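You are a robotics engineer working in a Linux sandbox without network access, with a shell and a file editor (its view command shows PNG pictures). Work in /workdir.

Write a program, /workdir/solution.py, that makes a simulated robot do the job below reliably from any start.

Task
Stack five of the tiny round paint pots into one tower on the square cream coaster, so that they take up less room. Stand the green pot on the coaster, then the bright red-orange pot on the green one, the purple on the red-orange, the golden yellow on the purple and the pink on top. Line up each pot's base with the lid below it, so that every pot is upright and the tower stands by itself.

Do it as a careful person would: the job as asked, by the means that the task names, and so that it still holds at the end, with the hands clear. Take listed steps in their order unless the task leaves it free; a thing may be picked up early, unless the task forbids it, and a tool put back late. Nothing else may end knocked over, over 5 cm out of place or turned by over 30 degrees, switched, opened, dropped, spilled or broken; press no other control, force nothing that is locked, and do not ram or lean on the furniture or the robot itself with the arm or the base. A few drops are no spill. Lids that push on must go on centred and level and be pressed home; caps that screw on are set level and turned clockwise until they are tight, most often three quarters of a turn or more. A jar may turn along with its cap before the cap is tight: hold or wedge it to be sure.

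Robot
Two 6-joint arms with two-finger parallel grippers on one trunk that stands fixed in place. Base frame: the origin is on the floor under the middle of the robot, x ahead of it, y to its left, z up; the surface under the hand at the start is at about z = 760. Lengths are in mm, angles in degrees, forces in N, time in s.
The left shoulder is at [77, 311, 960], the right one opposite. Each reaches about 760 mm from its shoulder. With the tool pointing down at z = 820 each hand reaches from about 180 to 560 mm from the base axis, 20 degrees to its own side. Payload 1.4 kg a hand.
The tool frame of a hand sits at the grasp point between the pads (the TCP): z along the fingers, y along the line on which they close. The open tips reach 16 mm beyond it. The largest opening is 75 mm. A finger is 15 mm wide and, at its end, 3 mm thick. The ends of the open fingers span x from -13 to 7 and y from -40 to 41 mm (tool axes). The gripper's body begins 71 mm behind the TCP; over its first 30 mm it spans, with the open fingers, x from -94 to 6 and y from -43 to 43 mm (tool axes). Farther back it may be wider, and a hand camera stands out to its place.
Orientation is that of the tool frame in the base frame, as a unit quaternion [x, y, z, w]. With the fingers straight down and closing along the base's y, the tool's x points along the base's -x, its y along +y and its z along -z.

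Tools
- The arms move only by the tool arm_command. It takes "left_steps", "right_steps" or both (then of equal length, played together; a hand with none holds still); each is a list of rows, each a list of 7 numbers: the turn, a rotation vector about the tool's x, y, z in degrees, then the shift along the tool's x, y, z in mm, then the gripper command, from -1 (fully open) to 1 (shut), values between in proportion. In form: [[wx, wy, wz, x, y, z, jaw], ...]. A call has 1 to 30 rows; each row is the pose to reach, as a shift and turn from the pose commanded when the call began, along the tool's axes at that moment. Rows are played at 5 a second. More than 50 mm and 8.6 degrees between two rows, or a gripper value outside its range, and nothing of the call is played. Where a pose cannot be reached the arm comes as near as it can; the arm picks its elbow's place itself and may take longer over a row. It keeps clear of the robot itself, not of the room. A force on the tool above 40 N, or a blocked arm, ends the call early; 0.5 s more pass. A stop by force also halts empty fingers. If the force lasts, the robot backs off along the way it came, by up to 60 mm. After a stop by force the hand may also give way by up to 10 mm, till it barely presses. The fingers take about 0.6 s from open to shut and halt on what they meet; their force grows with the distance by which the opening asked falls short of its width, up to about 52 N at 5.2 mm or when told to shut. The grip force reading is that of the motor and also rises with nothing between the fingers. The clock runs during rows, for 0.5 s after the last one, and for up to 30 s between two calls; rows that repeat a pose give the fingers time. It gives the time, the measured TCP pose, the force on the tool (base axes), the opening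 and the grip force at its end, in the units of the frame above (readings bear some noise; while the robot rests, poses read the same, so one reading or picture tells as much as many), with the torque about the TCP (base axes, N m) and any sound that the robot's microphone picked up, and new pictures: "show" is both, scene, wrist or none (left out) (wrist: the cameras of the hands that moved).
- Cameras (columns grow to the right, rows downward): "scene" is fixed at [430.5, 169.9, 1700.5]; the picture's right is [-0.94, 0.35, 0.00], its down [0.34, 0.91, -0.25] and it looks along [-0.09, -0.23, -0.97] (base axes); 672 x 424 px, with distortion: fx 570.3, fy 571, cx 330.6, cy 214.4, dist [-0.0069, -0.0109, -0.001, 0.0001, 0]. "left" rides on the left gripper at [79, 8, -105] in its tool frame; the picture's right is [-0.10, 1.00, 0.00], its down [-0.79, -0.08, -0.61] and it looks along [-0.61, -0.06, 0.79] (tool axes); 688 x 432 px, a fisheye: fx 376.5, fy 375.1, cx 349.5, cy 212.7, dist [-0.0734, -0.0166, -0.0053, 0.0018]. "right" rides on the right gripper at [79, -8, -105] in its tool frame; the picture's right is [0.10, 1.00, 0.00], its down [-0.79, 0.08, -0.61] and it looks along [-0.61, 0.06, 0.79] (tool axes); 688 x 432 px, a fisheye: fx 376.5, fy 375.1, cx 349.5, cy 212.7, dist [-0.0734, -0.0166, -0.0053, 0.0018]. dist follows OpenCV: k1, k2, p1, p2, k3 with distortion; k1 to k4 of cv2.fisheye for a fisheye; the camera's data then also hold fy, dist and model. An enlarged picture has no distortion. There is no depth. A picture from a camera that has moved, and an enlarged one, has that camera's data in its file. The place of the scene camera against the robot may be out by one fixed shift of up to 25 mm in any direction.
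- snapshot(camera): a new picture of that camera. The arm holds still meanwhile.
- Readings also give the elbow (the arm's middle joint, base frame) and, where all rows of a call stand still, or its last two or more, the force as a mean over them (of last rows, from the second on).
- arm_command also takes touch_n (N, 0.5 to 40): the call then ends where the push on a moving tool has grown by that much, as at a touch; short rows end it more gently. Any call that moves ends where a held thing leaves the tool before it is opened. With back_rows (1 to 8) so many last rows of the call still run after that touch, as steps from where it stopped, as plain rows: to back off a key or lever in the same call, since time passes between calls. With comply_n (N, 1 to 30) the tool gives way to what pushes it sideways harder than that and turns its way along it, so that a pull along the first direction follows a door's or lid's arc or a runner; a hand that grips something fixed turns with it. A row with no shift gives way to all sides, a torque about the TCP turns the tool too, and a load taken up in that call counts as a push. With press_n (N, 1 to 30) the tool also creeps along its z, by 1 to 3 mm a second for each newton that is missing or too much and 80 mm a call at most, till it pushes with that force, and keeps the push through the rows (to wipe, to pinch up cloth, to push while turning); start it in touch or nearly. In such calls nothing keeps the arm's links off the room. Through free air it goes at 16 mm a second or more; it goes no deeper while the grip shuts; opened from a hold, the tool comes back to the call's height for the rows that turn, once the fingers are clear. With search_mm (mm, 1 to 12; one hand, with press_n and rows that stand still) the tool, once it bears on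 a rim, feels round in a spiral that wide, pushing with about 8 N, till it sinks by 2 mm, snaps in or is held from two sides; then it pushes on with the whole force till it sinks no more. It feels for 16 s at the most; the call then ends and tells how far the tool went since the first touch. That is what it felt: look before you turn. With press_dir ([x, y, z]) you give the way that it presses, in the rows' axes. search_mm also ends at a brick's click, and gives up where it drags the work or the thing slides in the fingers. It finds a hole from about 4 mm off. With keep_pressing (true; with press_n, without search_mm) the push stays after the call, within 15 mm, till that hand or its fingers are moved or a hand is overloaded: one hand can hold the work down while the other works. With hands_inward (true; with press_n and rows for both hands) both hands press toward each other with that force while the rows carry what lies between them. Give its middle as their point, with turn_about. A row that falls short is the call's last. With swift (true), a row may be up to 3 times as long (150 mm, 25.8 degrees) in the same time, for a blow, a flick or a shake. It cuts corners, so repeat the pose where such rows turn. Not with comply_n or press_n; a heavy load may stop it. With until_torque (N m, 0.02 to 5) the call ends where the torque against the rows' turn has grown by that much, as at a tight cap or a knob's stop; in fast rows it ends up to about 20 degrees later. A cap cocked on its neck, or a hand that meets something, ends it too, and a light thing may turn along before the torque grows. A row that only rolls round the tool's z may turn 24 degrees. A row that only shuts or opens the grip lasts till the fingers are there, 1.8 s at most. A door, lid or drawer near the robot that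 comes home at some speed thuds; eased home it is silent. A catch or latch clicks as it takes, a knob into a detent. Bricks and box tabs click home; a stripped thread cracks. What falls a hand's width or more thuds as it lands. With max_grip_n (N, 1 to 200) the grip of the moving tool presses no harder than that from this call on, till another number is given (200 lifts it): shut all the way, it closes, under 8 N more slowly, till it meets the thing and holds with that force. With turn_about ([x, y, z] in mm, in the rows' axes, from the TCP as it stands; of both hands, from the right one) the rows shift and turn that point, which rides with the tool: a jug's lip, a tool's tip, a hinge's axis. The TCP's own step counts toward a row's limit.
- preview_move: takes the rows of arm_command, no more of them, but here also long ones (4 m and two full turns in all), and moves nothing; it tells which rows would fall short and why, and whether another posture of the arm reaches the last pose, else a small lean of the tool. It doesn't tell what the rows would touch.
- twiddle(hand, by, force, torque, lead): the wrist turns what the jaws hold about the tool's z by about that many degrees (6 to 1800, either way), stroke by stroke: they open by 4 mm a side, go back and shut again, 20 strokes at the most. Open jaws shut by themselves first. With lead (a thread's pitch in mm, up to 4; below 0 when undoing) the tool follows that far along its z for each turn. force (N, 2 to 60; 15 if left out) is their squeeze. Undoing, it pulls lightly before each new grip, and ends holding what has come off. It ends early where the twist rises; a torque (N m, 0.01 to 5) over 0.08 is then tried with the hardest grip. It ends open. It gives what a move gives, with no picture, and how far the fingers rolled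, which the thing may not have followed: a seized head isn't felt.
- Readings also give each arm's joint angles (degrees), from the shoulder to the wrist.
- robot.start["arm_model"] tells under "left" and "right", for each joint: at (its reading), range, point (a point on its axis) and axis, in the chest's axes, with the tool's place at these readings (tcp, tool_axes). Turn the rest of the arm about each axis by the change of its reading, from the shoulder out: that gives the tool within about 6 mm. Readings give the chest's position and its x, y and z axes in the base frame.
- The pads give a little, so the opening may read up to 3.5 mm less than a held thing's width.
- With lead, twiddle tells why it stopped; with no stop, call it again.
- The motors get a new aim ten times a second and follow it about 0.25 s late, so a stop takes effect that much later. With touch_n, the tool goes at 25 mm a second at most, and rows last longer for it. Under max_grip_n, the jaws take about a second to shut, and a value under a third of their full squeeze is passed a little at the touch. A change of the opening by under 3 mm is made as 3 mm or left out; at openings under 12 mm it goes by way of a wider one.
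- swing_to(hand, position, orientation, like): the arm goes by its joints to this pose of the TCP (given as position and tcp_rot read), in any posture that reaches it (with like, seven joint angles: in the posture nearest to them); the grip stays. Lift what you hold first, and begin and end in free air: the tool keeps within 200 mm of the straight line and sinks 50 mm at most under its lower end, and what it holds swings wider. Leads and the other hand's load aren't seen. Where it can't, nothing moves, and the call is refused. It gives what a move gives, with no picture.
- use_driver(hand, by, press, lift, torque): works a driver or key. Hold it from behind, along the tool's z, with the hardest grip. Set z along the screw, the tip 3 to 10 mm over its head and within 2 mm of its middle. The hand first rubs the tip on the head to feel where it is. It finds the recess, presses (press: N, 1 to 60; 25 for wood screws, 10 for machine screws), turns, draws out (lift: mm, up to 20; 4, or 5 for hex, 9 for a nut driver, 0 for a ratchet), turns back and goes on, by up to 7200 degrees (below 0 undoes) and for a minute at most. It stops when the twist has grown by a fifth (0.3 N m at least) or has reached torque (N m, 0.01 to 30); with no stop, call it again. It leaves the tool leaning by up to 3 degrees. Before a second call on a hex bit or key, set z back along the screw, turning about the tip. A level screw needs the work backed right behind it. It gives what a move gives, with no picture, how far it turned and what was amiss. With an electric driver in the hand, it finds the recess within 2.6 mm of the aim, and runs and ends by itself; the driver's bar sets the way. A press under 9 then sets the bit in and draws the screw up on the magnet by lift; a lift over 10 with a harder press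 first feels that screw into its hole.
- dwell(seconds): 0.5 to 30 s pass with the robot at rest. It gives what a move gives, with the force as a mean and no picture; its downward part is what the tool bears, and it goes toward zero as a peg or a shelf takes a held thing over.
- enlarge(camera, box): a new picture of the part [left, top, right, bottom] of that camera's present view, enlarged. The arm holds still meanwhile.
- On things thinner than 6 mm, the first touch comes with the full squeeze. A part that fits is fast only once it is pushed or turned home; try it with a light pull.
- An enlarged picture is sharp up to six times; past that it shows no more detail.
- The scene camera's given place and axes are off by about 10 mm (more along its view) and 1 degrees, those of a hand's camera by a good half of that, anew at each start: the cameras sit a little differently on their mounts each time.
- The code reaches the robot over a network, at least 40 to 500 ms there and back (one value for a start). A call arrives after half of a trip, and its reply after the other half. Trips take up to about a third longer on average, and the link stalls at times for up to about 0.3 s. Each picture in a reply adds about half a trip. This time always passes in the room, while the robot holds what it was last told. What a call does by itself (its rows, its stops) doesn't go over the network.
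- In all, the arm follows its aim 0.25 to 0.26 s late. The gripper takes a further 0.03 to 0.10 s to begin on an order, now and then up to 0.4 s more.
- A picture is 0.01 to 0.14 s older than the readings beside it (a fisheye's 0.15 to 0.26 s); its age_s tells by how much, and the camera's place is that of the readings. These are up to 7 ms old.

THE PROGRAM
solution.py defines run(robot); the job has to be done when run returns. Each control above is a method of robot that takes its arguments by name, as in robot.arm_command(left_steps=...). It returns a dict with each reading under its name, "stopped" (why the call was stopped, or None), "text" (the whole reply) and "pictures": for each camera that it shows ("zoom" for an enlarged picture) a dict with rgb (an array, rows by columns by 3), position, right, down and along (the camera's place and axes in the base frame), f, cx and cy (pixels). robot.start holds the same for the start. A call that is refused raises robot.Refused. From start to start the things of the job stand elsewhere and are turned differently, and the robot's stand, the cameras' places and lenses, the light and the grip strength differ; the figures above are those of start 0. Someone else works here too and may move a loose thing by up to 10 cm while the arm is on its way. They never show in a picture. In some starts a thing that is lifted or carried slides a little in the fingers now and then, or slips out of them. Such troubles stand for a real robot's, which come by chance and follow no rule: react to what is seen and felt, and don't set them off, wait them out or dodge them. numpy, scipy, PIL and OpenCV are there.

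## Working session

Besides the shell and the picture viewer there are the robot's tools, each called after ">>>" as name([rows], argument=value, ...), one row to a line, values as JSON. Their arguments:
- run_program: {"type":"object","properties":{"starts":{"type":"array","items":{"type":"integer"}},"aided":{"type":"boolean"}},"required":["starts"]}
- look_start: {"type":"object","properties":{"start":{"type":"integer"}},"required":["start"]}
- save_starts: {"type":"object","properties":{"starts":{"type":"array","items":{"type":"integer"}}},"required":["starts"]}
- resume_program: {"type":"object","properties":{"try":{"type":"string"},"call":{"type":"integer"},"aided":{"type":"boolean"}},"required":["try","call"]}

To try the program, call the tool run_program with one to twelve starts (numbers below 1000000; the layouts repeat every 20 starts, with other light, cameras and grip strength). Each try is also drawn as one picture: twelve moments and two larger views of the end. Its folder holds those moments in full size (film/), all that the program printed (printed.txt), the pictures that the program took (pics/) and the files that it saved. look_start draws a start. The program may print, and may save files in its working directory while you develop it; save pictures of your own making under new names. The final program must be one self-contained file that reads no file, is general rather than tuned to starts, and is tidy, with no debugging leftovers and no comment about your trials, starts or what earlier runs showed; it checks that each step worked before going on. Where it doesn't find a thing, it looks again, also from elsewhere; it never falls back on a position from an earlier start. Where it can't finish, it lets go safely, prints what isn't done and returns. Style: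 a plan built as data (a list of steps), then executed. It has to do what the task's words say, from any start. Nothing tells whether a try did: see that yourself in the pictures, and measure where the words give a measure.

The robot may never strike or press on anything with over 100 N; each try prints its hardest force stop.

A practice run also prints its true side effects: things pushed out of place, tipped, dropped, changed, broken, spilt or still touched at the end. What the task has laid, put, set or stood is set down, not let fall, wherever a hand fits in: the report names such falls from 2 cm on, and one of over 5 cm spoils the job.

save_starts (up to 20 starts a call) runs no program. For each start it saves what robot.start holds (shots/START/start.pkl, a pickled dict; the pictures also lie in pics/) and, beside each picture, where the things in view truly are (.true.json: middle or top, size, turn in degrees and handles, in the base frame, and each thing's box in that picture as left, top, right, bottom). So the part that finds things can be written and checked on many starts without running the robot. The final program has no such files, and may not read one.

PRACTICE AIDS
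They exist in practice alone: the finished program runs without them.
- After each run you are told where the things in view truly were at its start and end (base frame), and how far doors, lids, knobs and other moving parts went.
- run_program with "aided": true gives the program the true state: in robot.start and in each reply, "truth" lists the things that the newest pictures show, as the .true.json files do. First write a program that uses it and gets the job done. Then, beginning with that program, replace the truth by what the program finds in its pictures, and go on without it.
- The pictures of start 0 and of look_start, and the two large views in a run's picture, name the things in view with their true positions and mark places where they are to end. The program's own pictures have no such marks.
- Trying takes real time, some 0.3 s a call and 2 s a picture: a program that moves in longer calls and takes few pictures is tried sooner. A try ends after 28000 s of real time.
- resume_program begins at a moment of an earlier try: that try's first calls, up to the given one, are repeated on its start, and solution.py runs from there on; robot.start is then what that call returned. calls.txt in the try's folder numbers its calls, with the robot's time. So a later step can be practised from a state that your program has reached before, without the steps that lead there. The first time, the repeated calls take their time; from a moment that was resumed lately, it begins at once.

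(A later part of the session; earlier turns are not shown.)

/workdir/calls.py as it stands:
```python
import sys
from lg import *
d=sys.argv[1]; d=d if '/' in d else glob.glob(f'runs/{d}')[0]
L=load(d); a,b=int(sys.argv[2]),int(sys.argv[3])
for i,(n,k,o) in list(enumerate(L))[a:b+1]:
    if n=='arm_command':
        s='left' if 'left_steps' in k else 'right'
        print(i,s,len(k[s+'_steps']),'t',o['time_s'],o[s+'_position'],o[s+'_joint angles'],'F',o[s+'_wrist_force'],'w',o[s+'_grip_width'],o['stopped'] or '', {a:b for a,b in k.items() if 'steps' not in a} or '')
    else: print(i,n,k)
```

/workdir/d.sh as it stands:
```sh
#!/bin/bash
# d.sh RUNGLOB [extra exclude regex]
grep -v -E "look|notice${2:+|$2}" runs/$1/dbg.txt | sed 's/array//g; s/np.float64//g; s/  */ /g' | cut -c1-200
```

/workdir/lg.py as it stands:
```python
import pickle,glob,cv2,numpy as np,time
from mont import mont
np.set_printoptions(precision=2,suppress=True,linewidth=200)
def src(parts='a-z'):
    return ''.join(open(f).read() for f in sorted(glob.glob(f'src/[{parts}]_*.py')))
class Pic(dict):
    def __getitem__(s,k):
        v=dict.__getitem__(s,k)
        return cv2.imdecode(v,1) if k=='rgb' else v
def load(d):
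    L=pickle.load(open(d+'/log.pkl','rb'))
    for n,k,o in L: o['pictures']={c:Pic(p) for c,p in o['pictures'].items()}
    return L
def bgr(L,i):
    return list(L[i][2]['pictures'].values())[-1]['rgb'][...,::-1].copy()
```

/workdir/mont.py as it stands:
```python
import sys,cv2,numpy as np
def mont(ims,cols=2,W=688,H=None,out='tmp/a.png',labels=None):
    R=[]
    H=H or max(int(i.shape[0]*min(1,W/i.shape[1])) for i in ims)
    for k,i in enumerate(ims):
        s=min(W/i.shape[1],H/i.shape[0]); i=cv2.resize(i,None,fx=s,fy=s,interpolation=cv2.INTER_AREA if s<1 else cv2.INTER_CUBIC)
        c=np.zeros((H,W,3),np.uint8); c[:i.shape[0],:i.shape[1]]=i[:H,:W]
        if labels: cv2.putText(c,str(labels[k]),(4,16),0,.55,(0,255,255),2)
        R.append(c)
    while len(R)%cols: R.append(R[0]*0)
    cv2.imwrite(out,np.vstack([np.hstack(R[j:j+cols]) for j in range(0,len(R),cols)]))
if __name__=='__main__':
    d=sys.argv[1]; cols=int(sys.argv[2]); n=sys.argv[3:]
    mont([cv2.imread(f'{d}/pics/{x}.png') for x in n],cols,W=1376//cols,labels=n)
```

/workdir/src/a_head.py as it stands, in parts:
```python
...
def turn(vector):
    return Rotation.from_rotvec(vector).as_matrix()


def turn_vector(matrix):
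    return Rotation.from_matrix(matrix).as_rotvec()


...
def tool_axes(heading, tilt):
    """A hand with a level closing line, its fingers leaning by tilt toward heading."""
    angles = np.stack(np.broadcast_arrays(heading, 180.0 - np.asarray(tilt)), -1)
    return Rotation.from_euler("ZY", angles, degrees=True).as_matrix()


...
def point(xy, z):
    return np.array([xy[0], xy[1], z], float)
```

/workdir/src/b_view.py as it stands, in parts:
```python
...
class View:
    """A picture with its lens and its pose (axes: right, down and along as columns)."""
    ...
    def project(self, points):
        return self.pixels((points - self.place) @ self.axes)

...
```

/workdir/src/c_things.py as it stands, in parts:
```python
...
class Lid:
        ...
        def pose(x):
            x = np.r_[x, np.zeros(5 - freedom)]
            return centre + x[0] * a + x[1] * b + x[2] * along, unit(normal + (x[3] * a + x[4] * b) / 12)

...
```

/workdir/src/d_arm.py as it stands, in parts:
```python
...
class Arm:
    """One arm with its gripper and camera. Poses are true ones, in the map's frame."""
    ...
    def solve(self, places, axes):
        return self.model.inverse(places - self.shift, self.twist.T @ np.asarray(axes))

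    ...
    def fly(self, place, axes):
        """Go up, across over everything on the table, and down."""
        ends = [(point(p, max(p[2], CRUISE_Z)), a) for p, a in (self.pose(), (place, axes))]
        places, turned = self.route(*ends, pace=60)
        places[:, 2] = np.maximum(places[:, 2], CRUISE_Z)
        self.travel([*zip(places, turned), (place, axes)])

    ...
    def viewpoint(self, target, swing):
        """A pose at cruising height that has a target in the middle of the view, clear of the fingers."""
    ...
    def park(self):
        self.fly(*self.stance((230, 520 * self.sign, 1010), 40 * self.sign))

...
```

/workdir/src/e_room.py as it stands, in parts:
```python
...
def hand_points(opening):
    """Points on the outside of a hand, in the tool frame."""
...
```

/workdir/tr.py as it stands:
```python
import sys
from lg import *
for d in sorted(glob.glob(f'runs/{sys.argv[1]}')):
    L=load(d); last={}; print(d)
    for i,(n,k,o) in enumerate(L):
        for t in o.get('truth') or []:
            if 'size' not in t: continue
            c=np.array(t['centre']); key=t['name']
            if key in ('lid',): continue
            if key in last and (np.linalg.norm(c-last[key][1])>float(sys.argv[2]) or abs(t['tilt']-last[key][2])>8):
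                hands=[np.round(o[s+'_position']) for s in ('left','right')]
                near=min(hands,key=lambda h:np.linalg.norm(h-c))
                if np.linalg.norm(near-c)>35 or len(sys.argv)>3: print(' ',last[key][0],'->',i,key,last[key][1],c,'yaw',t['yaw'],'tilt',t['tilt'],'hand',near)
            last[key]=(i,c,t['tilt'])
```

```bash
cd /workdir && cat > exp/fake.py <<'E'
import sys; sys.path.insert(0,'.')
from lg import *
def dbg(*a): pass
exec(src('a-f'))
class Fake:
    class Refused(Exception): pass
    def __init__(s,start):
        s.start=dict(start); s.state={k:v for k,v in start.items() if k!='pictures'}; s.rows=[]
    def arm_command(s,**k):
        side='left' if 'left_steps' in k else 'right'
        p=np.array(s.state[side+'_position']); A=Rotation.from_quat(s.state[side+'_tcp_rot']).as_matrix()
        rows=np.array(k[side+'_steps']); assert len(rows)<=30
        P=p+rows[:,3:6]@A.T; R=A@turn(np.radians(rows[:,:3]))
        assert np.linalg.norm(np.diff(np.r_[[p],P],axis=0),axis=1).max()<50
        RR=np.r_[[A],R]; assert np.degrees(np.linalg.norm(turn_vector(RR[1:]@RR[:-1].transpose(0,2,1)),axis=1)).max()<8.6
        s.rows+=list(zip(P,R))
        s.state=dict(s.state); s.state[side+'_position']=P[-1]; s.state[side+'_tcp_rot']=Rotation.from_matrix(R[-1]).as_quat(); s.state['stopped']=None; s.state['text']=''
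        return s.state
if __name__=='__main__':
  L=load(glob.glob('runs/013_start0')[0]); rng=np.random.default_rng(0)
  for side in ('left','right'):
    f=Fake(L[0][2]); arm=Arm(f,side); arm.park(); worst=[]; t=time.time()
    for n in range(60):
        while True:
            p=np.array([rng.uniform(300,680),rng.uniform(-200,200),rng.uniform(825,900)]); A=tool_axes(rng.uniform(-130,130),rng.uniform(0,48))
            if n%5==4: p,A=arm.viewpoint(point(p,770),rng.choice([0,40,-40]))
            if arm.solve(p,A)[1][0]>1.5: break
        a=arm.pose()[0]; f.rows=[]
        arm.fly(p,A) if n%7 else arm.park()
        P=np.array([r[0] for r in f.rows]); R=np.array([r[1] for r in f.rows]); b=P[-1]
        mid=(np.linalg.norm(P[:,:2]-a[:2],axis=1)>15)&(np.linalg.norm(P[:,:2]-b[:2],axis=1)>15)
        low=(P[:,None]+hand_points(75)@R.transpose(0,2,1))[...,2].min(1)
        worst.append((low[mid].min() if mid.any() else 999,arm.solve(P,R)[1].min(),len(P),np.degrees(np.arccos(-R[:,2,2].clip(-1,1))).max(),np.linalg.norm(b-p) if n%7 else 0))
    print(side,np.percentile(worst,[0,10,50,90,100],axis=0).T,time.time()-t)
    for tg in ((350,-100),(480,-70),(583,-24),(680,-30),(400,150)):
        for sw in (0,40):
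            p,A=arm.viewpoint(point(tg,770),sw); v=View(L[0][2]['pictures'][side]); v.place=p+A@arm.mount_place; v.axes=A@arm.mount_axes
            print(tg,sw,p.round(),round(np.degrees(np.arccos(-A[2,2]))),v.project(point(tg,770)).round(),round(np.linalg.norm(v.place-point(tg,770))),end=' | ')
        print()
E
python3 exp/fake.py
```

```text
left [[895.   903.74 908.95 912.43 999.  ]
 [  6.89   7.63  11.14  25.72  47.66]
 [  4.    11.    20.5   34.    42.  ]
 [  3.    15.22  34.4   46.23  47.11]
 [  0.     0.     0.     0.     0.01]] 1.2660820484161377
(350, -100) 0 [306. -39. 925.] 10 [355. 131.] 298 | (350, -100) 40 [277. -82. 925.] 10 [355. 131.] 298 | 
(480, -70) 0 [424. -20. 925.] 10 [355. 131.] 298 | (480, -70) 40 [390. -68. 925.] 15 [354. 127.] 305 | 
(583, -24) 0 [481.  39. 925.] 20 [356. 134.] 323 | (583, -24) 40 [449. -43. 925.] 25 [355. 126.] 331 | 
(680, -30) 0 [548.  40. 925.] 25 [356. 136.] 343 | (680, -30) 40 [431. -83. 925.] 40 [357. 126.] 425 | 
(400, 150) 0 [359. 168. 925.] 0 [354. 134.] 288 | (400, 150) 40 [357. 137. 925.] 0 [354. 134.] 288 | 
right [[899.29 901.98 907.81 912.18 999.  ]
 [  6.47   7.63  11.33  25.41  53.31]
 [  4.    12.    22.    35.    38.  ]
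 [  3.    11.3   33.22  43.52  46.09]
 [  0.     0.     0.     0.     0.  ]] 1.2982897758483887
(350, -100) 0 [ 313. -126.  925.] 0 [344. 133.] 288 | (350, -100) 40 [ 338. -143.  925.] 0 [344. 133.] 288 | 
(480, -70) 0 [427. -99. 925.] 5 [344. 132.] 293 | (480, -70) 40 [ 458. -126.  925.] 5 [344. 132.] 293 | 
(583, -24) 0 [503. -66. 925.] 15 [344. 126.] 305 | (583, -24) 40 [ 538. -135.  925.] 20 [343. 133.] 323 | 
(680, -30) 0 [556. -84. 925.] 25 [343. 124.] 332 | (680, -30) 40 [ 586. -218.  925.] 35 [342. 128.] 388 | 
(400, 150) 0 [346.  78. 925.] 15 [344. 126.] 305 | (400, 150) 40 [405.  60. 925.] 15 [344. 126.] 305 | 
```

>>> run_program(starts=[1,3,4,6,7,10], aided=true)

```text
start 1: the program ran to its end; ended at 384 s after 271 calls; force stops 1, the hardest at 40 N; side effects: none; picture: runs/014_start1/film.png
truly, at the start (base frame, mm): green paint pot middle [396.0, 99.0, 769.0], turned 135.0 degrees; square clay coaster middle [368.0, -107.0, 764.0], turned 66.0 degrees; orange paint pot middle [587.0, -64.0, 769.0], turned 135.0 degrees; purple paint pot middle [481.0, 85.0, 769.0], turned 135.0 degrees; yellow paint pot middle [368.0, 14.0, 769.0], turned 135.0 degrees; pink paint pot middle [530.0, -120.0, 769.0], turned 135.0 degrees; yellow paint pot lid middle [368.0, 14.0, 779.0], turned to -0.0 degrees (shut 0.0, open 150.0); tea light carton lid middle [382.0, -329.0, 829.0], turned to -0.0 degrees (shut 0.0, open 170.0); tea light carton middle [381.0, -327.0, 794.0], turned 125.0 degrees; lid middle [442.0, -360.0, 868.0], turned 135.0 degrees; green paint pot lid middle [396.0, 99.0, 779.0], turned to -0.0 degrees (shut 0.0, open 150.0); pink paint pot lid middle [531.0, -121.0, 779.0], turned to -0.0 degrees (shut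 0.0, open 150.0); oil bottle middle [442.0, -360.0, 816.0], turned 135.0 degrees; purple paint pot lid middle [481.0, 84.0, 779.0], turned to -0.0 degrees (shut 0.0, open 150.0); toffee bag middle [525.0, -320.0, 785.0], turned 120.0 degrees; orange paint pot lid middle [587.0, -64.0, 779.0], turned to -0.0 degrees (shut 0.0, open 150.0)
truly, at the end (base frame, mm): green paint pot middle [370.0, -107.0, 777.0], turned 135.0 degrees; square clay coaster middle [368.0, -107.0, 764.0], turned 66.0 degrees; orange paint pot middle [369.0, -107.0, 797.0], turned 135.0 degrees; purple paint pot middle [370.0, -108.0, 817.0], turned 135.0 degrees; yellow paint pot middle [371.0, -108.0, 837.0], turned 135.0 degrees; pink paint pot middle [371.0, -108.0, 857.0], turned 135.0 degrees; damp clay cup middle [241.0, -600.0, 789.0], turned 135.0 degrees; ware board middle [226.0, -608.0, 764.0], turned 135.0 degrees; lid middle [442.0, -360.0, 868.0], turned 135.0 degrees; tea light carton lid middle [382.0, -329.0, 829.0], turned to -0.0 degrees (shut 0.0, open 170.0); damp clay bowl middle [274.0, -674.0, 785.0], turned 135.0 degrees; wooden potter's rib middle [70.0, -608.0, 762.0], turned 155.0 degrees; tea light carton middle [381.0, -327.0, 794.0], turned 125.0 degrees; oil bottle middle [442.0, -360.0, 816.0], turned 135.0 degrees; wire loop tool middle [163.0, -697.0, 765.0], turned 139.0 degrees; rubber stamp middle [85.0, -714.0, 799.0], turned 149.0 degrees
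truly, parts that move: yellow paint pot lid turns from 0 (shut) to 150 (open) degrees: -0 at the start, -0 to -0 on the way, -0 at the end; tea light carton lid turns from 0 (shut) to 170 (open) degrees: -0 at the start, -0 to -0 on the way, -0 at the end; green paint pot lid turns from 0 (shut) to 150 (open) degrees: -0 at the start, -0 to -0 on the way, -0 at the end; pink paint pot lid turns from 0 (shut) to 150 (open) degrees: -0 at the start, -0 to -0 on the way, -0 at the end; purple paint pot lid turns from 0 (shut) to 150 (open) degrees: -0 at the start, -0 to -0 on the way, -0 at the end; orange paint pot lid turns from 0 (shut) to 150 (open) degrees: -0 at the start, -0 to -0 on the way, -0 at the end; brown paint pot lid turns from 0 (shut) to 150 (open) degrees: -0 at the start, -0 to -0 on the way, -0 at the end

start 3: the program ran to its end; ended at 412 s after 235 calls; force stops 1, the hardest at 40 N; side effects: none; picture: runs/014_start3/film.png
truly, at the start (base frame, mm): green paint pot middle [431.0, 134.0, 769.0], turned 135.0 degrees; square clay coaster middle [537.0, 35.0, 764.0], turned -108.0 degrees; orange paint pot middle [622.0, -28.0, 769.0], turned 135.0 degrees; purple paint pot middle [516.0, 120.0, 769.0], turned 135.0 degrees; yellow paint pot middle [403.0, 49.0, 769.0], turned 135.0 degrees; pink paint pot middle [566.0, -85.0, 769.0], turned 135.0 degrees; green paint pot lid middle [432.0, 134.0, 779.0], turned to -0.0 degrees (shut 0.0, open 150.0); tea light carton lid middle [418.0, -293.0, 829.0], turned to -0.0 degrees (shut 0.0, open 170.0); yellow paint pot lid middle [403.0, 49.0, 779.0], turned to -0.0 degrees (shut 0.0, open 150.0); tea light carton middle [417.0, -292.0, 794.0], turned 125.0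 degrees; purple paint pot lid middle [517.0, 120.0, 779.0], turned to -0.0 degrees (shut 0.0, open 150.0); lid middle [477.0, -325.0, 868.0], turned 135.0 degrees; oil bottle middle [477.0, -325.0, 816.0], turned 135.0 degrees; pink paint pot lid middle [566.0, -85.0, 779.0], turned to -0.0 degrees (shut 0.0, open 150.0); toffee bag middle [560.0, -285.0, 785.0], turned 120.0 degrees; orange paint pot lid middle [623.0, -29.0, 779.0], turned to -0.0 degrees (shut 0.0, open 150.0)
truly, at the end (base frame, mm): square clay coaster middle [537.0, 35.0, 764.0], turned -108.0 degrees; orange paint pot middle [539.0, 36.0, 797.0], turned 135.0 degrees; purple paint pot middle [516.0, 120.0, 769.0], turned 135.0 degrees; yellow paint pot middle [403.0, 49.0, 769.0], turned 135.0 degrees; pink paint pot middle [566.0, -85.0, 769.0], turned 135.0 degrees; purple paint pot lid middle [517.0, 120.0, 779.0], turned to -0.0 degrees (shut 0.0, open 150.0); orange paint pot lid middle [539.0, 36.0, 807.0], turned to -0.0 degrees (shut 0.0, open 150.0); yellow paint pot lid middle [403.0, 49.0, 779.0], turned to -0.0 degrees (shut 0.0, open 150.0); pink paint pot lid middle [566.0, -85.0, 779.0], turned to -0.0 degrees (shut 0.0, open 150.0); damp clay cup middle [276.0, -565.0, 789.0], turned 135.0 degrees; ware board middle [262.0, -573.0, 764.0], turned 135.0 degrees; damp clay bowl middle [309.0, -639.0, 785.0], turned 135.0 degrees; wooden potter's rib middle [105.0, -572.0, 762.0], turned 155.0 degrees; wire loop tool middle [198.0, -662.0, 765.0], turned 139.0 degrees; rubber stamp middle [120.0, -679.0, 799.0], turned 149.0 degrees; dial middle [28.0, -636.0, 808.0], turned to 0.0 degrees (shut 0.0, open 355.0)
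truly, parts that move: green paint pot lid turns from 0 (shut) to 150 (open) degrees: -0 at the start, -0 to -0 on the way, -0 at the end; tea light carton lid turns from 0 (shut) to 170 (open) degrees: -0 at the start, -0 to -0 on the way, -0 at the end; yellow paint pot lid turns from 0 (shut) to 150 (open) degrees: -0 at the start, -0 to -0 on the way, -0 at the end; purple paint pot lid turns from 0 (shut) to 150 (open) degrees: -0 at the start, -0 to -0 on the way, -0 at the end; pink paint pot lid turns from 0 (shut) to 150 (open) degrees: -0 at the start, -0 to -0 on the way, -0 at the end; orange paint pot lid turns from 0 (shut) to 150 (open) degrees: -0 at the start, -0 to -0 on the way, -0 at the end; brown paint pot lid turns from 0 (shut) to 150 (open) degrees: -0 at the start, -0 to -0 on the way, -0 at the end; dial turns from 0 (shut) to 355 (open) degrees: 0 at the start, 0 to 0 on the way, 0 at the end
Not done: grip ['purple'] the purple pot is not where it was

start 4: the program ran to its end; ended at 563 s after 299 calls; force stops 0; side effects: none; picture: runs/014_start4/film.png
truly, at the start (base frame, mm): green paint pot middle [431.0, 134.0, 769.0], turned 135.0 degrees; square clay coaster middle [479.0, 4.0, 764.0], turned -106.0 degrees; orange paint pot middle [622.0, -28.0, 769.0], turned 135.0 degrees; purple paint pot middle [516.0, 120.0, 769.0], turned 135.0 degrees; yellow paint pot middle [403.0, 49.0, 769.0], turned 135.0 degrees; pink paint pot middle [566.0, -85.0, 769.0], turned 135.0 degrees; green paint pot lid middle [432.0, 134.0, 779.0], turned to -0.0 degrees (shut 0.0, open 150.0); yellow paint pot lid middle [403.0, 49.0, 779.0], turned to -0.0 degrees (shut 0.0, open 150.0); purple paint pot lid middle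 [517.0, 120.0, 779.0], turned to -0.0 degrees (shut 0.0, open 150.0); tea light carton lid middle [418.0, -293.0, 829.0], turned to -0.0 degrees (shut 0.0, open 170.0); tea light carton middle [417.0, -292.0, 794.0], turned 125.0 degrees; lid middle [477.0, -325.0, 868.0], turned 135.0 degrees; pink paint pot lid middle [566.0, -85.0, 779.0], turned to -0.0 degrees (shut 0.0, open 150.0); orange paint pot lid middle [623.0, -29.0, 779.0], turned to -0.0 degrees (shut 0.0, open 150.0); oil bottle middle [477.0, -325.0, 816.0], turned 135.0 degrees; toffee bag middle [560.0, -285.0, 785.0], turned 120.0 degrees
truly, at the end (base frame, mm): green paint pot middle [479.0, 4.0, 777.0], turned 35.0 degrees; square clay coaster middle [479.0, 4.0, 764.0], turned -106.0 degrees; orange paint pot middle [478.0, 4.0, 797.0], turned 145.0 degrees; purple paint pot middle [479.0, 4.0, 817.0], turned 135.0 degrees; yellow paint pot middle [479.0, 4.0, 837.0], turned 135.0 degrees; pink paint pot middle [477.0, 4.0, 857.0], turned 176.0 degrees; damp clay cup middle [276.0, -565.0, 789.0], turned 135.0 degrees; ware board middle [262.0, -573.0, 764.0], turned 135.0 degrees; damp clay bowl middle [309.0, -639.0, 785.0], turned 135.0 degrees; wooden potter's rib middle [105.0, -572.0, 762.0], turned 155.0 degrees; wire loop tool middle [198.0, -662.0, 765.0], turned 139.0 degrees; rubber stamp middle [120.0, -679.0, 799.0], turned 149.0 degrees; dial middle [28.0, -636.0, 808.0], turned to 0.0 degrees (shut 0.0, open 355.0); kitchen timer middle [28.0, -636.0, 777.0], turned -165.0 degrees; tea light carton lid middle [418.0, -293.0, 829.0], turned to -0.0 degrees (shut 0.0, open 170.0); lid middle [477.0, -325.0, 868.0], turned 135.0 degrees
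truly, parts that move: green paint pot lid turns from 0 (shut) to 150 (open) degrees: -0 at the start, -0 to -0 on the way, -0 at the end; yellow paint pot lid turns from 0 (shut) to 150 (open) degrees: -0 at the start, -0 to -0 on the way, -0 at the end; purple paint pot lid turns from 0 (shut) to 150 (open) degrees: -0 at the start, -0 to -0 on the way, -0 at the end; tea light carton lid turns from 0 (shut) to 170 (open) degrees: -0 at the start, -0 to -0 on the way, -0 at the end; pink paint pot lid turns from 0 (shut) to 150 (open) degrees: -0 at the start, -0 to -0 on the way, -0 at the end; orange paint pot lid turns from 0 (shut) to 150 (open) degrees: -0 at the start, -0 to -0 on the way, -0 at the end; brown paint pot lid turns from 0 (shut) to 150 (open) degrees: -0 at the start, -0 to -0 on the way, -0 at the end; dial turns from 0 (shut) to 355 (open) degrees: 0 at the start, 0 to 0 on the way, 0 at the end

start 6: the program ran to its end; ended at 466 s after 298 calls; force stops 0; side effects: none; picture: runs/014_start6/film.png
truly, at the start (base frame, mm): green paint pot middle [431.0, 64.0, 769.0], turned 135.0 degrees; square clay coaster middle [583.0, -24.0, 764.0], turned 21.0 degrees; orange paint pot middle [622.0, -99.0, 769.0], turned 135.0 degrees; purple paint pot middle [516.0, 49.0, 769.0], turned 135.0 degrees; yellow paint pot middle [403.0, -21.0, 769.0], turned 135.0 degrees; pink paint pot middle [566.0, -156.0, 769.0], turned 135.0 degrees; tea light carton lid middle [418.0, -364.0, 829.0], turned to -0.0 degrees (shut 0.0, open 170.0); lid middle [477.0, -395.0, 868.0], turned 135.0 degrees; tea light carton middle [417.0, -362.0, 794.0], turned 125.0 degrees; yellow paint pot lid middle [403.0, -22.0, 779.0],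 turned to -0.0 degrees (shut 0.0, open 150.0); oil bottle middle [477.0, -395.0, 816.0], turned 135.0 degrees; pink paint pot lid middle [566.0, -156.0, 779.0], turned to -0.0 degrees (shut 0.0, open 150.0); toffee bag middle [560.0, -355.0, 785.0], turned 120.0 degrees; green paint pot lid middle [432.0, 63.0, 779.0], turned to -0.0 degrees (shut 0.0, open 150.0); orange paint pot lid middle [623.0, -99.0, 779.0], turned to -0.0 degrees (shut 0.0, open 150.0); sticky note pad middle [643.0, -291.0, 784.0], turned 130.0 degrees
truly, at the end (base frame, mm): green paint pot middle [583.0, -23.0, 777.0], turned 175.0 degrees; square clay coaster middle [583.0, -24.0, 764.0], turned 21.0 degrees; orange paint pot middle [581.0, -23.0, 797.0], turned 155.0 degrees; purple paint pot middle [580.0, -23.0, 817.0], turned 144.0 degrees; yellow paint pot middle [579.0, -23.0, 837.0], turned -165.0 degrees; pink paint pot middle [578.0, -22.0, 857.0], turned -155.0 degrees; damp clay cup middle [276.0, -636.0, 789.0], turned 135.0 degrees; ware board middle [262.0, -643.0, 764.0], turned 135.0 degrees; tea light carton lid middle [418.0, -364.0, 829.0], turned to -0.0 degrees (shut 0.0, open 170.0); lid middle [477.0, -395.0, 868.0], turned 135.0 degrees; damp clay bowl middle [309.0, -709.0, 785.0], turned 135.0 degrees; tea light carton middle [417.0, -362.0, 794.0], turned 125.0 degrees; wooden potter's rib middle [105.0, -643.0, 762.0], turned 155.0 degrees; oil bottle middle [477.0, -395.0, 816.0], turned 135.0 degrees; wire loop tool middle [198.0, -733.0, 765.0], turned 139.0 degrees; rubber stamp middle [120.0, -750.0, 799.0], turned 149.0 degrees
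truly, parts that move: tea light carton lid turns from 0 (shut) to 170 (open) degrees: -0 at the start, -0 to -0 on the way, -0 at the end; yellow paint pot lid turns from 0 (shut) to 150 (open) degrees: -0 at the start, -0 to -0 on the way, -0 at the end; pink paint pot lid turns from 0 (shut) to 150 (open) degrees: -0 at the start, -0 to -0 on the way, 0 at the end; green paint pot lid turns from 0 (shut) to 150 (open) degrees: -0 at the start, -0 to -0 on the way, -0 at the end; orange paint pot lid turns from 0 (shut) to 150 (open) degrees: -0 at the start, -0 to -0 on the way, -0 at the end; brown paint pot lid turns from 0 (shut) to 150 (open) degrees: -0 at the start, -0 to -0 on the way, -0 at the end; purple paint pot lid turns from 0 (shut) to 150 (open) degrees: -0 at the start, -0 to -0 on the way, -0 at the end

start 7: the program crashed; ended at 344 s after 247 calls; force stops 0; side effects: none; picture: runs/014_start7/film.png
truly, at the start (base frame, mm): green paint pot middle [396.0, 99.0, 769.0], turned 135.0 degrees; square clay coaster middle [491.0, -36.0, 764.0], turned 70.0 degrees; orange paint pot middle [587.0, -64.0, 769.0], turned 135.0 degrees; purple paint pot middle [481.0, 85.0, 769.0], turned 135.0 degrees; yellow paint pot middle [368.0, 14.0, 769.0], turned 135.0 degrees; pink paint pot middle [530.0, -120.0, 769.0], turned 135.0 degrees; green paint pot lid middle [396.0, 99.0, 779.0], turned to -0.0 degrees (shut 0.0, open 150.0); purple paint pot lid middle [481.0, 84.0, 779.0], turned to -0.0 degrees (shut 0.0, open 150.0); yellow paint pot lid middle [368.0, 14.0, 779.0], turned to -0.0 degrees (shut 0.0, open 150.0); tea light carton lid middle [382.0, -329.0, 829.0], turned to -0.0 degrees (shut 0.0, open 170.0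); tea light carton middle [381.0, -327.0, 794.0], turned 125.0 degrees; lid middle [442.0, -360.0, 868.0], turned 135.0 degrees; pink paint pot lid middle [531.0, -121.0, 779.0], turned to -0.0 degrees (shut 0.0, open 150.0); oil bottle middle [442.0, -360.0, 816.0], turned 135.0 degrees; toffee bag middle [525.0, -320.0, 785.0], turned 120.0 degrees; orange paint pot lid middle [587.0, -64.0, 779.0], turned to -0.0 degrees (shut 0.0, open 150.0)
truly, at the end (base frame, mm): green paint pot middle [493.0, -35.0, 777.0], turned 135.0 degrees; square clay coaster middle [491.0, -36.0, 764.0], turned 70.0 degrees; orange paint pot middle [491.0, -34.0, 797.0], turned 133.0 degrees; purple paint pot middle [492.0, -34.0, 817.0], turned 135.0 degrees; yellow paint pot middle [491.0, -34.0, 837.0], turned 175.0 degrees; pink paint pot middle [491.0, -33.0, 857.0], turned 145.0 degrees; pink paint pot lid middle [492.0, -33.0, 867.0], turned to -0.0 degrees (shut 0.0, open 150.0); yellow paint pot lid middle [492.0, -34.0, 847.0], turned to -0.0 degrees (shut 0.0, open 150.0); purple paint pot lid middle [492.0, -34.0, 827.0], turned to -0.0 degrees (shut 0.0, open 150.0); orange paint pot lid middle [491.0, -35.0, 807.0], turned to -0.0 degrees (shut 0.0, open 150.0); green paint pot lid middle [493.0, -36.0, 787.0], turned to -0.0 degrees (shut 0.0, open 150.0); lid middle [663.0, -199.0, 880.0], turned 129.0 degrees; vitamin bottle middle [663.0, -199.0, 823.0], turned 129.0 degrees; sticky note pad middle [607.0, -255.0, 784.0], turned 130.0 degrees; tea light carton lid middle [382.0, -329.0, 829.0], turned to -0.0 degrees (shut 0.0, open 170.0); toffee bag middle [525.0, -320.0, 785.0], turned 120.0 degrees
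truly, parts that move: green paint pot lid turns from 0 (shut) to 150 (open) degrees: -0 at the start, -0 to -0 on the way, -0 at the end; purple paint pot lid turns from 0 (shut) to 150 (open) degrees: -0 at the start, -0 to -0 on the way, -0 at the end; yellow paint pot lid turns from 0 (shut) to 150 (open) degrees: -0 at the start, -0 to -0 on the way, -0 at the end; tea light carton lid turns from 0 (shut) to 170 (open) degrees: -0 at the start, -0 to -0 on the way, -0 at the end; pink paint pot lid turns from 0 (shut) to 150 (open) degrees: -0 at the start, -0 to -0 on the way, -0 at the end; orange paint pot lid turns from 0 (shut) to 150 (open) degrees: -0 at the start, -0 to -0 on the way, -0 at the end; brown paint pot lid turns from 0 (shut) to 150 (open) degrees: -0 at the start, -0 to -0 on the way, -0 at the end
Traceback (most recent call last):
  File "solution.py", line 1286, in run
    _real_run(_Rec(robot))
    ~~~~~~~~~^^^^^^^^^^^^^
  File "solution.py", line 1250, in run
    getattr(job, action)(*arguments)
    ~~~~~~~~~~~~~~~~~~~~^^^^^^^^^^^^
  File "solution.py", line 1220, in inspect
    table.pots[name], table.tower = lid, tower + [name] * true
                                                 ~~~~~~~^~~~~~
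TypeError: can't multiply sequence by non-int of type 'numpy.bool'

start 10: the program crashed; ended at 305 s after 214 calls; force stops 0; side effects: none; picture: runs/014_start10/film.png
truly, at the start (base frame, mm): green paint pot middle [361.0, 64.0, 769.0], turned 135.0 degrees; square clay coaster middle [484.0, -30.0, 764.0], turned -137.0 degrees; orange paint pot middle [552.0, -99.0, 769.0], turned 135.0 degrees; purple paint pot middle [445.0, 49.0, 769.0], turned 135.0 degrees; yellow paint pot middle [332.0, -21.0, 769.0], turned 135.0 degrees; pink paint pot middle [495.0, -156.0, 769.0], turned 135.0 degrees; green paint pot lid middle [361.0, 63.0, 779.0], turned to -0.0 degrees (shut 0.0, open 150.0); yellow paint pot lid middle [333.0, -22.0, 779.0], turned to -0.0 degrees (shut 0.0, open 150.0); purple paint pot lid middle [446.0, 49.0, 779.0], turned to -0.0 degrees (shut 0.0, open 150.0); tea light carton lid middle [347.0, -364.0, 829.0], turned to -0.0 degrees (shut 0.0, open 170.0); lid middle [406.0, -395.0, 868.0], turned 135.0 degrees; tea light carton middle [346.0, -362.0, 794.0], turned 125.0 degrees; pink paint pot lid middle [495.0, -156.0, 779.0], turned to -0.0 degrees (shut 0.0, open 150.0); oil bottle middle [406.0, -395.0, 816.0], turned 135.0 degrees; toffee bag middle [489.0, -355.0, 785.0], turned 120.0 degrees; orange paint pot lid middle [552.0, -99.0, 779.0], turned to -0.0 degrees (shut 0.0, open 150.0)
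truly, at the end (base frame, mm): green paint pot middle [485.0, -29.0, 777.0], turned 134.0 degrees; square clay coaster middle [484.0, -30.0, 764.0], turned -137.0 degrees; orange paint pot middle [487.0, -29.0, 797.0], turned 135.0 degrees; purple paint pot middle [487.0, -28.0, 817.0], turned 146.0 degrees; yellow paint pot middle [487.0, -28.0, 837.0], turned 95.0 degrees; pink paint pot middle [486.0, -27.0, 857.0], turned 135.0 degrees; pink paint pot lid middle [487.0, -28.0, 867.0], turned to -0.0 degrees (shut 0.0, open 150.0); yellow paint pot lid middle [487.0, -29.0, 847.0], turned to -0.0 degrees (shut 0.0, open 150.0); purple paint pot lid middle [487.0, -28.0, 827.0], turned to -0.0 degrees (shut 0.0, open 150.0); orange paint pot lid middle [487.0, -29.0, 807.0], turned to -0.0 degrees (shut 0.0, open 150.0); green paint pot lid middle [486.0, -29.0, 787.0], turned to -0.0 degrees (shut 0.0, open 150.0); lid middle [628.0, -234.0, 880.0], turned 129.0 degrees; vitamin bottle middle [628.0, -234.0, 823.0], turned 129.0 degrees; sticky note pad middle [572.0, -291.0, 784.0], turned 130.0 degrees; toffee bag middle [489.0, -355.0, 785.0], turned 120.0 degrees; laptop docking station middle [577.0, -321.0, 771.0], turned 117.0 degrees
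truly, parts that move: green paint pot lid turns from 0 (shut) to 150 (open) degrees: -0 at the start, -0 to -0 on the way, -0 at the end; yellow paint pot lid turns from 0 (shut) to 150 (open) degrees: -0 at the start, -0 to -0 on the way, -0 at the end; purple paint pot lid turns from 0 (shut) to 150 (open) degrees: -0 at the start, -0 to -0 on the way, -0 at the end; tea light carton lid turns from 0 (shut) to 170 (open) degrees: -0 at the start, -0 to -0 on the way, -0 at the end; pink paint pot lid turns from 0 (shut) to 150 (open) degrees: -0 at the start, -0 to -0 on the way, -0 at the end; orange paint pot lid turns from 0 (shut) to 150 (open) degrees: -0 at the start, -0 to -0 on the way, -0 at the end; brown paint pot lid turns from 0 (shut) to 150 (open) degrees: -0 at the start, -0 to -0 on the way, -0 at the end
Traceback (most recent call last):
  File "solution.py", line 1286, in run
    _real_run(_Rec(robot))
    ~~~~~~~~~^^^^^^^^^^^^^
  File "solution.py", line 1250, in run
    getattr(job, action)(*arguments)
    ~~~~~~~~~~~~~~~~~~~~^^^^^^^^^^^^
  File "solution.py", line 1220, in inspect
    table.pots[name], table.tower = lid, tower + [name] * true
                                                 ~~~~~~~^~~~~~
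TypeError: can't multiply sequence by non-int of type 'numpy.bool'
```

```bash
cd /workdir; for s in 1 3 4 6 7 10; do echo == $s; grep -E "TROUBLE|CHECK|look None|\] grip" runs/014_start$s/dbg.txt | sed 's/array//g; s/np.float64//g; s/  */ /g' | cut -c1-150; done; python3 tr.py '014*' 4
```

```text
== 1
[32] grip green [((1.7), 'left', (0.0), (-50.0), 85), ((0.5), 'right', (0.0), (-50.0), 85)]
[66] CHECK green [ 0.37 -0.17 -0.13]
[66] grip red-orange [((14.8), 'left', (40.0), (-40.0), 85), ((5.0), 'right', (24.0), (-20.0), 65)]
[77] TROUBLE the right arm stopped short (stopped in row 7 (right hand): the force on the tool passed its limit at 40 N (the readings are from after t
[79] grip red-orange [((13.8), 'left', (40.0), (-40.0), 88), ((7.2), 'right', (32.0), (-20.0), 68)]
[161] CHECK red-orange [-0.95 0.34 0.34]
[161] grip purple [((2.0), 'left', (16.0), (-120.0), 78), ((1.6), 'right', (20.0), (40.0), 82)]
[165] grip purple [((2.0), 'left', (16.0), (-30.0), 78), ((6.0), 'right', (28.0), (-10.0), 58)]
[206] CHECK purple [ 0.29 -0.33 -0.45]
[206] grip yellow [((1.0), 'left', (16.0), (-60.0), 75), ((1.0), 'right', (0.0), (130.0), 85)]
[239] CHECK yellow [ 0.81 -0.12 0.19]
[239] grip pink [((11.0), 'left', (40.0), (-40.0), 85), ((0.0), 'right', (0.0), (130.0), 85)]
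[269] CHECK pink [0.79 0.17 0.13]
== 3
[36] grip green [((2.0), 'left', (0.0), (-50.0), 79), ((10.8), 'right', (32.0), (0.0), 51)]
[83] CHECK green [ 1.98 -0.71 0.23]
[83] grip red-orange [((10.0), 'left', (36.0), (-30.0), 75), ((20.4), 'right', (40.0), (0.0), 45)]
[89] TROUBLE the left arm stopped short (stopped in row 5 (left hand): the force on the tool passed its limit at 40 N (the readings are from after the
[91] grip red-orange [((13.6), 'left', (40.0), (-30.0), 78), ((18.5), 'right', (40.0), (0.0), 48)]
[165] CHECK red-orange [-0.8 0.64 -0.06]
[168] grip purple [((1.6), 'left', (20.0), (-40.0), 88), ((25.4), 'right', (40.0), (10.0), 38)]
[172] TROUBLE the purple pot is not where it was
[175] grip purple [((1.6), 'left', (20.0), (-40.0), 88), ((25.4), 'right', (40.0), (10.0), 38)]
[183] TROUBLE the purple pot is not where it was
[188] grip purple [((1.6), 'left', (20.0), (-40.0), 88), ((25.3), 'right', (40.0), (10.0), 38)]
[196] TROUBLE the purple pot is not where it was
[201] grip purple [((1.6), 'left', (20.0), (-40.0), 88), ((25.2), 'right', (40.0), (10.0), 38)]
[209] TROUBLE the purple pot is not where it was
[214] grip purple [((1.6), 'left', (20.0), (-40.0), 88), ((25.4), 'right', (40.0), (10.0), 38)]
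[222] TROUBLE the purple pot is not where it was
[227] grip purple [((1.6), 'left', (20.0), (-40.0), 88), ((25.4), 'right', (40.0), (10.0), 38)]
[235] TROUBLE the purple pot is not where it was
== 4
[34] grip green [((2.1), 'left', (0.0), (-40.0), 85), ((7.4), 'right', (32.0), (110.0), 65)]
[69] CHECK green [ 0.35 0.38 -0.21]
[69] grip red-orange [((21.4), 'left', (44.0), (-40.0), 85), ((18.2), 'right', (36.0), (0.0), 45)]
[117] CHECK red-orange [-4.63 0.73 -0.39]
[117] TROUBLE the red-orange pot is not seen to stand true
[122] grip red-orange [((1.7), 'left', (12.0), (-50.0), 76), ((0.6), 'right', (12.0), (-20.0), 74)]
[162] CHECK red-orange [-0.83 -0.03 -0.4 ]
[162] grip purple [((2.0), 'left', (16.0), (-110.0), 80), ((4.5), 'right', (32.0), (40.0), 70)]
[169] grip purple [((1.0), 'left', (16.0), (-60.0), 78), ((26.0), 'right', (40.0), (0.0), 42)]
[199] CHECK purple [ 0.46 0.01 -0.38]
[199] grip yellow [((1.0), 'left', (16.0), (-30.0), 75), ((2.0), 'right', (16.0), (-30.0), 75)]
[229] CHECK yellow [0.3 0.05 0.2 ]
[229] grip pink [((21.7), 'left', (44.0), (-10.0), 55), ((10.7), 'right', (36.0), (-10.0), 55)]
[236] TROUBLE the pink pot is not where it was
[259] grip pink [((inf), 'left', (0.0), (-130.0), 37), ((10.0), 'right', (40.0), (10.0), 77)]
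[298] CHECK pink [-1.94 -0.33 -0.43]
== 6
[32] grip green [((6.0), 'left', (32.0), (-50.0), 82), ((4.0), 'right', (28.0), (-40.0), 88)]
[81] CHECK green [ 0.74 1.19 -0.22]
[81] grip red-orange [((47.7), 'left', (48.0), (-30.0), 72), ((9.5), 'right', (32.0), (-20.0), 62)]
[124] CHECK red-orange [-2.46 0.03 0.32]
[124] grip purple [((6.6), 'left', (36.0), (-40.0), 88), ((5.9), 'right', (32.0), (-20.0), 68)]
[139] TROUBLE the purple pot is not well between the fingers
[144] grip purple [((6.6), 'left', (36.0), (-40.0), 88), ((6.1), 'right', (36.0), (-20.0), 68)]
[161] TROUBLE the purple pot is not well between the fingers
[166] grip purple [((6.6), 'left', (36.0), (-40.0), 88), ((6.1), 'right', (36.0), (-20.0), 68)]
[196] CHECK purple [-1.16 -0.05 -0.14]
[196] grip yellow [((6.6), 'left', (36.0), (-40.0), 82), ((4.1), 'right', (32.0), (-50.0), 88)]
[257] CHECK yellow [-0.96 0.17 -0.27]
[257] grip pink [((33.6), 'left', (48.0), (-40.0), 88), ((4.2), 'right', (32.0), (-60.0), 72)]
[296] CHECK pink [-1.22 0.5 0.59]
== 7
[34] grip green [((3.2), 'left', (16.0), (-30.0), 87), ((2.4), 'right', (20.0), (-20.0), 77)]
[76] CHECK green [ 0.6 -0.33 -2.12]
[76] grip red-orange [((11.1), 'left', (36.0), (-40.0), 88), ((6.8), 'right', (32.0), (-20.0), 68)]
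[80] TROUBLE the red-orange pot is not where it was
[83] grip red-orange [((inf), 'left', (0.0), (-130.0), 2), ((46.0), 'right', (36.0), (-10.0), 58)]
[138] CHECK red-orange [-2.33 0.91 0.26]
[138] grip purple [((2.6), 'left', (20.0), (-40.0), 88), ((8.5), 'right', (36.0), (-10.0), 58)]
[176] CHECK purple [ 0.73 0.09 -1.41]
[176] grip yellow [((2.3), 'left', (24.0), (-60.0), 75), ((2.0), 'right', (16.0), (-60.0), 75)]
[212] CHECK yellow [-0.2 0.48 -0.98]
[212] grip pink [((20.6), 'left', (36.0), (-40.0), 85), ((16.0), 'right', (32.0), (-40.0), 85)]
[242] CHECK pink None
[242] TROUBLE the pink pot is not seen to stand true
== 10
[31] grip green [((1.5), 'left', (0.0), (-40.0), 85), ((0.5), 'right', (0.0), (-40.0), 85)]
[71] CHECK green [2.25 1.02 0.15]
[71] grip red-orange [((6.9), 'left', (36.0), (-50.0), 82), ((0.7), 'right', (0.0), (130.0), 82)]
[105] CHECK red-orange [ 0.85 -0.2 0.07]
[105] grip purple [((2.0), 'left', (16.0), (-30.0), 78), ((0.1), 'right', (4.0), (130.0), 82)]
[143] CHECK purple [0.49 0.62 0.07]
[143] grip yellow [((2.6), 'left', (20.0), (-40.0), 85), ((0.6), 'right', (12.0), (120.0), 75)]
[175] CHECK yellow [ 0.55 -0.41 0.01]
[175] grip pink [((5.7), 'left', (32.0), (-50.0), 88), ((4.3), 'right', (32.0), (-30.0), 72)]
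[209] CHECK pink None
[209] TROUBLE the pink pot is not seen to stand true
runs/014_start1
  166 -> 166 wooden bead [ 508. -477.  769.] [ 512. -462.  769.] yaw 135.0 tilt 0 hand [ 359. -466. 1012.]
  166 -> 166 wooden bead [ 512. -462.  769.] [ 523. -473.  769.] yaw 135.0 tilt 0 hand [ 359. -466. 1012.]
runs/014_start10
runs/014_start3
runs/014_start4
  232 -> 233 pink paint pot [566. -85. 769.] [634. -59. 769.] yaw 175.0 tilt 0 hand [562. -80. 833.]
  233 -> 234 pink paint pot [634. -59. 769.] [651. -52. 769.] yaw 175.0 tilt 0 hand [562. -80. 832.]
runs/014_start6Traceback (most recent call last):
  File "/workdir/tr.py", line 11, in <module>
    hands=[np.round(o[s+'_position']) for s in ('left','right')]
                    ~^^^^^^^^^^^^^^^
KeyError: 'left_position'
```

```bash
cd /workdir && sed -i "s/hands=\[np.round(o\[s+'_position'\]) for s in ('left','right')\]/q=[x[2] for x in L[:i+1] if 'left_position' in x[2]][-1]; hands=[np.round(q[s+'_position']) for s in ('left','right')]/; s/if key in ('lid',): continue/if key in ('lid','wooden bead'): continue/" tr.py; python3 calls.py 014_start1 67 78 | cut -c1-170; ./d.sh 014_start1 | sed -n '/^\[66\] grip/,/^\[161\]/p' | grep -v held | head -50; python3 calls.py 014_start3 84 90 | cut -c1-170
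```

```text
67 right 19 t 112.0 [583.0, -52.9, 832.9] [27.1, 65.9, 0.0, 37.8, 53.5, 106.7, 44.2] F [-11.5, -5.4, -1.0] w 55.7  
68 right 2 t 113.2 [583.1, -52.9, 833.1] [27.1, 66.0, 0.0, 37.6, 53.7, 106.7, 44.2] F [-6.5, -4.2, -0.4] w 46.6  
69 snapshot {'camera': 'right'}
70 enlarge {'camera': 'right', 'box': [295, 49, 465, 220]}
71 right 7 t 116.1 [586.1, -49.3, 810.4] [27.4, 72.1, 0.0, 30.3, 56.2, 107.0, 44.4] F [9.0, 4.8, 0.2] w 46.6  
72 right 6 t 117.9 [588.6, -45.3, 813.3] [27.6, 71.2, 0.0, 31.7, 54.5, 107.2, 44.6] F [-7.1, -4.1, -0.6] w 46.6  
73 snapshot {'camera': 'right'}
74 enlarge {'camera': 'right', 'box': [311, 109, 438, 236]}
75 right 9 t 121.1 [592.7, -41.8, 790.8] [27.7, 75.5, 0.0, 28.2, 53.8, 107.2, 44.8] F [12.6, 6.0, 0.2] w 46.6  
76 snapshot {'camera': 'right'}
77 right 7 t 123.6 [600.1, -39.1, 809.0] [27.7, 73.0, 0.0, 29.8, 51.9, 107.2, 44.9] F [8.8, 4.7, 1.4] w 46.6 stopped in row 7 (right hand): the force on the tool passed i
78 right 5 t 125.2 [600.3, -39.7, 831.3] [27.6, 67.8, 0.0, 35.7, 49.3, 107.3, 44.9] F [13.5, 7.4, 0.2] w 46.6  
[66] grip red-orange [((14.8), 'left', (40.0), (-40.0), 85), ((5.0), 'right', (24.0), (-20.0), 65)]
[70] measure red-orange (([599.15, -60.81, 779.75]), ([-0.55, 0.94, 0.05]), 0.79, 'red-orange')
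[70] STEP grip ['red-orange']
[74] measure red-orange (([598.56, -61.18, 778.56]), ([-0.58, -0.37, -1.19]), 0.86, 'red-orange')
[76] descend [ 3.32 -2.06 1.97]
[77] TROUBLE the right arm stopped short (stopped in row 7 (right hand): the force on the tool passed its limit at 40 N (the readings are from after the stop); the commanded pose is now the measured o
[77] STEP let_go []
[79] STEP find ['red-orange']
[79] STEP approach ['red-orange']
[79] grip red-orange [((13.8), 'left', (40.0), (-40.0), 88), ((7.2), 'right', (32.0), (-20.0), 68)]
[83] measure red-orange (([599.17, -60.78, 779.75]), ([0.61, 0.4 , 1.19]), 0.82, 'red-orange')
[83] STEP grip ['red-orange']
[87] measure red-orange (([598.93, -60.71, 779.81]), ([-0.23, 0.07, 0.06]), 0.86, 'red-orange')
[89] descend [-0.34 0.39 -1.35]
[92] STEP carry ['red-orange']
[92] setting 1.9 0.0
[95] coaster (0.21322149131725418, ([ 379., -103., 768.])) [ 380. -103. 768.]
[96] measure green (([ 381.46, -103.28, 786.15]), ([ 1.09, -0.11, -1.72]), 0.47, 'green')
[96] STEP stack ['red-orange']
[99] lower 14.0 [-0.32 -2.11 15.23] [0.3, 0.8, -2.2]
[102] lower 5.0 [ 1.24 -0.53 4.96] [-1.4, -1.1, -0.8]
[102] below (0.43, ([ 0.49, -0.32, -0.3 ]))
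[105] lower -1.0 [0.67 1.22 1.18] [3.1, 2.6, -0.7]
[108] lower 5.0 [0.78 1.13 7.8 ] [-1.1, -1.7, 0.4]
[108] below (0.43, ([ 0.53, -0.23, -0.3 ]))
[111] lower -1.0 [1.35 1.42 1.12] [0.1, 0.3, 0.8]
[114] lower 5.0 [1.21 0.81 6.39] [0.2, 1.0, -0.6]
[114] below (0.41, ([ 0.76, -0.11, -0.3 ]))
[117] lower -1.0 [-0.09 0.83 1.16] [-0.5, -1.2, 0.0]
[120] lower -2.5 [1.27 0.5 0.97] [-0.7, -1.8, 1.3]
[123] lower -4.0 [2.53 1. 0.92] [-1.8, -1.6, 1.0]
[126] lower 5.0 [0.83 0.16 5.05] [0.6, 0.2, 0.7]
[126] below (0.21, ([ 0.2 , 0.28, -0.3 ]))
[126] setting 1.9 0.0
[129] coaster (0.34435605684213794, ([ 379., -103., 768.])) [ 380. -103. 768.]
[130] measure green (([ 381.54, -102.49, 787.23]), ([0.09, 0.79, 0.78]), 0.52, 'green')
[133] lower 14.0 [-1.09 -2.04 13.04] [0.2, -0.6, -0.6]
[136] lower 5.0 [-0.05 -1.8 2.68] [-1.7, -2.1, -0.2]
[139] lower 5.0 [1.09 1. 6.33] [-0.2, -0.5, -0.5]
[142] lower 5.0 [ 0.57 -0.77 3.9 ] [0.4, 1.7, -0.5]
[145] lower -1.0 [-1.65 0.17 0.01] [-1.6, -4.0, 0.3]
[148] lower 5.0 [1.02 1.13 4.49] [-0.3, -0.1, -0.1]
[151] lower -1.0 [ 1.39 1.49 -0.03] [0.5, -0.8, -0.9]
[154] lower 5.0 [0.77 0.89 4.88] [0.5, -0.5, 1.6]
[157] lower -1.0 [0.16 0. 0.01] [-0.9, 0.4, 0.2]
[159] STEP check ['red-orange']
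[161] measure red-orange (([ 380.59, -102.15, 807.57]), ([-0.95, 0.34, 0.34]), 0.81, 'red-orange')
84 left 30 t 171.5 [611.3, -26.5, 936.5] [30.5, 59.3, 0.0, 35.7, 38.4, 88.8, -3.2] F [-7.3, 2.1, -1.4] w 56.4  
85 left 6 t 173.5 [617.3, -31.0, 837.5] [30.3, 72.2, 0.0, 30.1, 36.6, 88.6, 0.8] F [-12.4, 6.9, -0.4] w 56.4  
86 left 2 t 175.2 [618.8, -31.6, 838.9] [30.3, 74.3, 0.0, 25.4, 39.3, 88.6, 0.8] F [-9.1, 4.5, 0.5] w 45.9  
87 snapshot {'camera': 'left'}
88 enlarge {'camera': 'left', 'box': [250, 0, 450, 200]}
89 left 10 t 178.5 [609.9, -27.6, 798.6] [30.4, 78.2, 0.0, 24.9, 39.9, 88.9, 0.7] F [9.8, -5.6, -2.1] w 45.9 stopped in row 5 (left hand): the force on the tool passed it
90 left 5 t 180.3 [617.1, -31.1, 842.8] [30.4, 69.8, 0.0, 34.0, 34.2, 88.9, 0.7] F [8.3, -5.5, -0.9] w 45.9  
```

```bash
cd /workdir && python3 - <<'E'
from lg import *
ims=[];lab=[]
for r,idx in (('014_start3',(172,183,179)),('014_start7',(80,242)),('014_start10',(209,)),('014_start6',(137,159)),('014_start4',(114,117))):
    L=load(glob.glob('runs/'+r)[0])
    for i in idx:
        while not L[i][2]['pictures']: i-=1
        ims.append(bgr(L,i)); lab.append(f'{r[9:]}:{i}')
mont(ims,5,W=320,labels=lab)
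E
```

```text
(no output)
```

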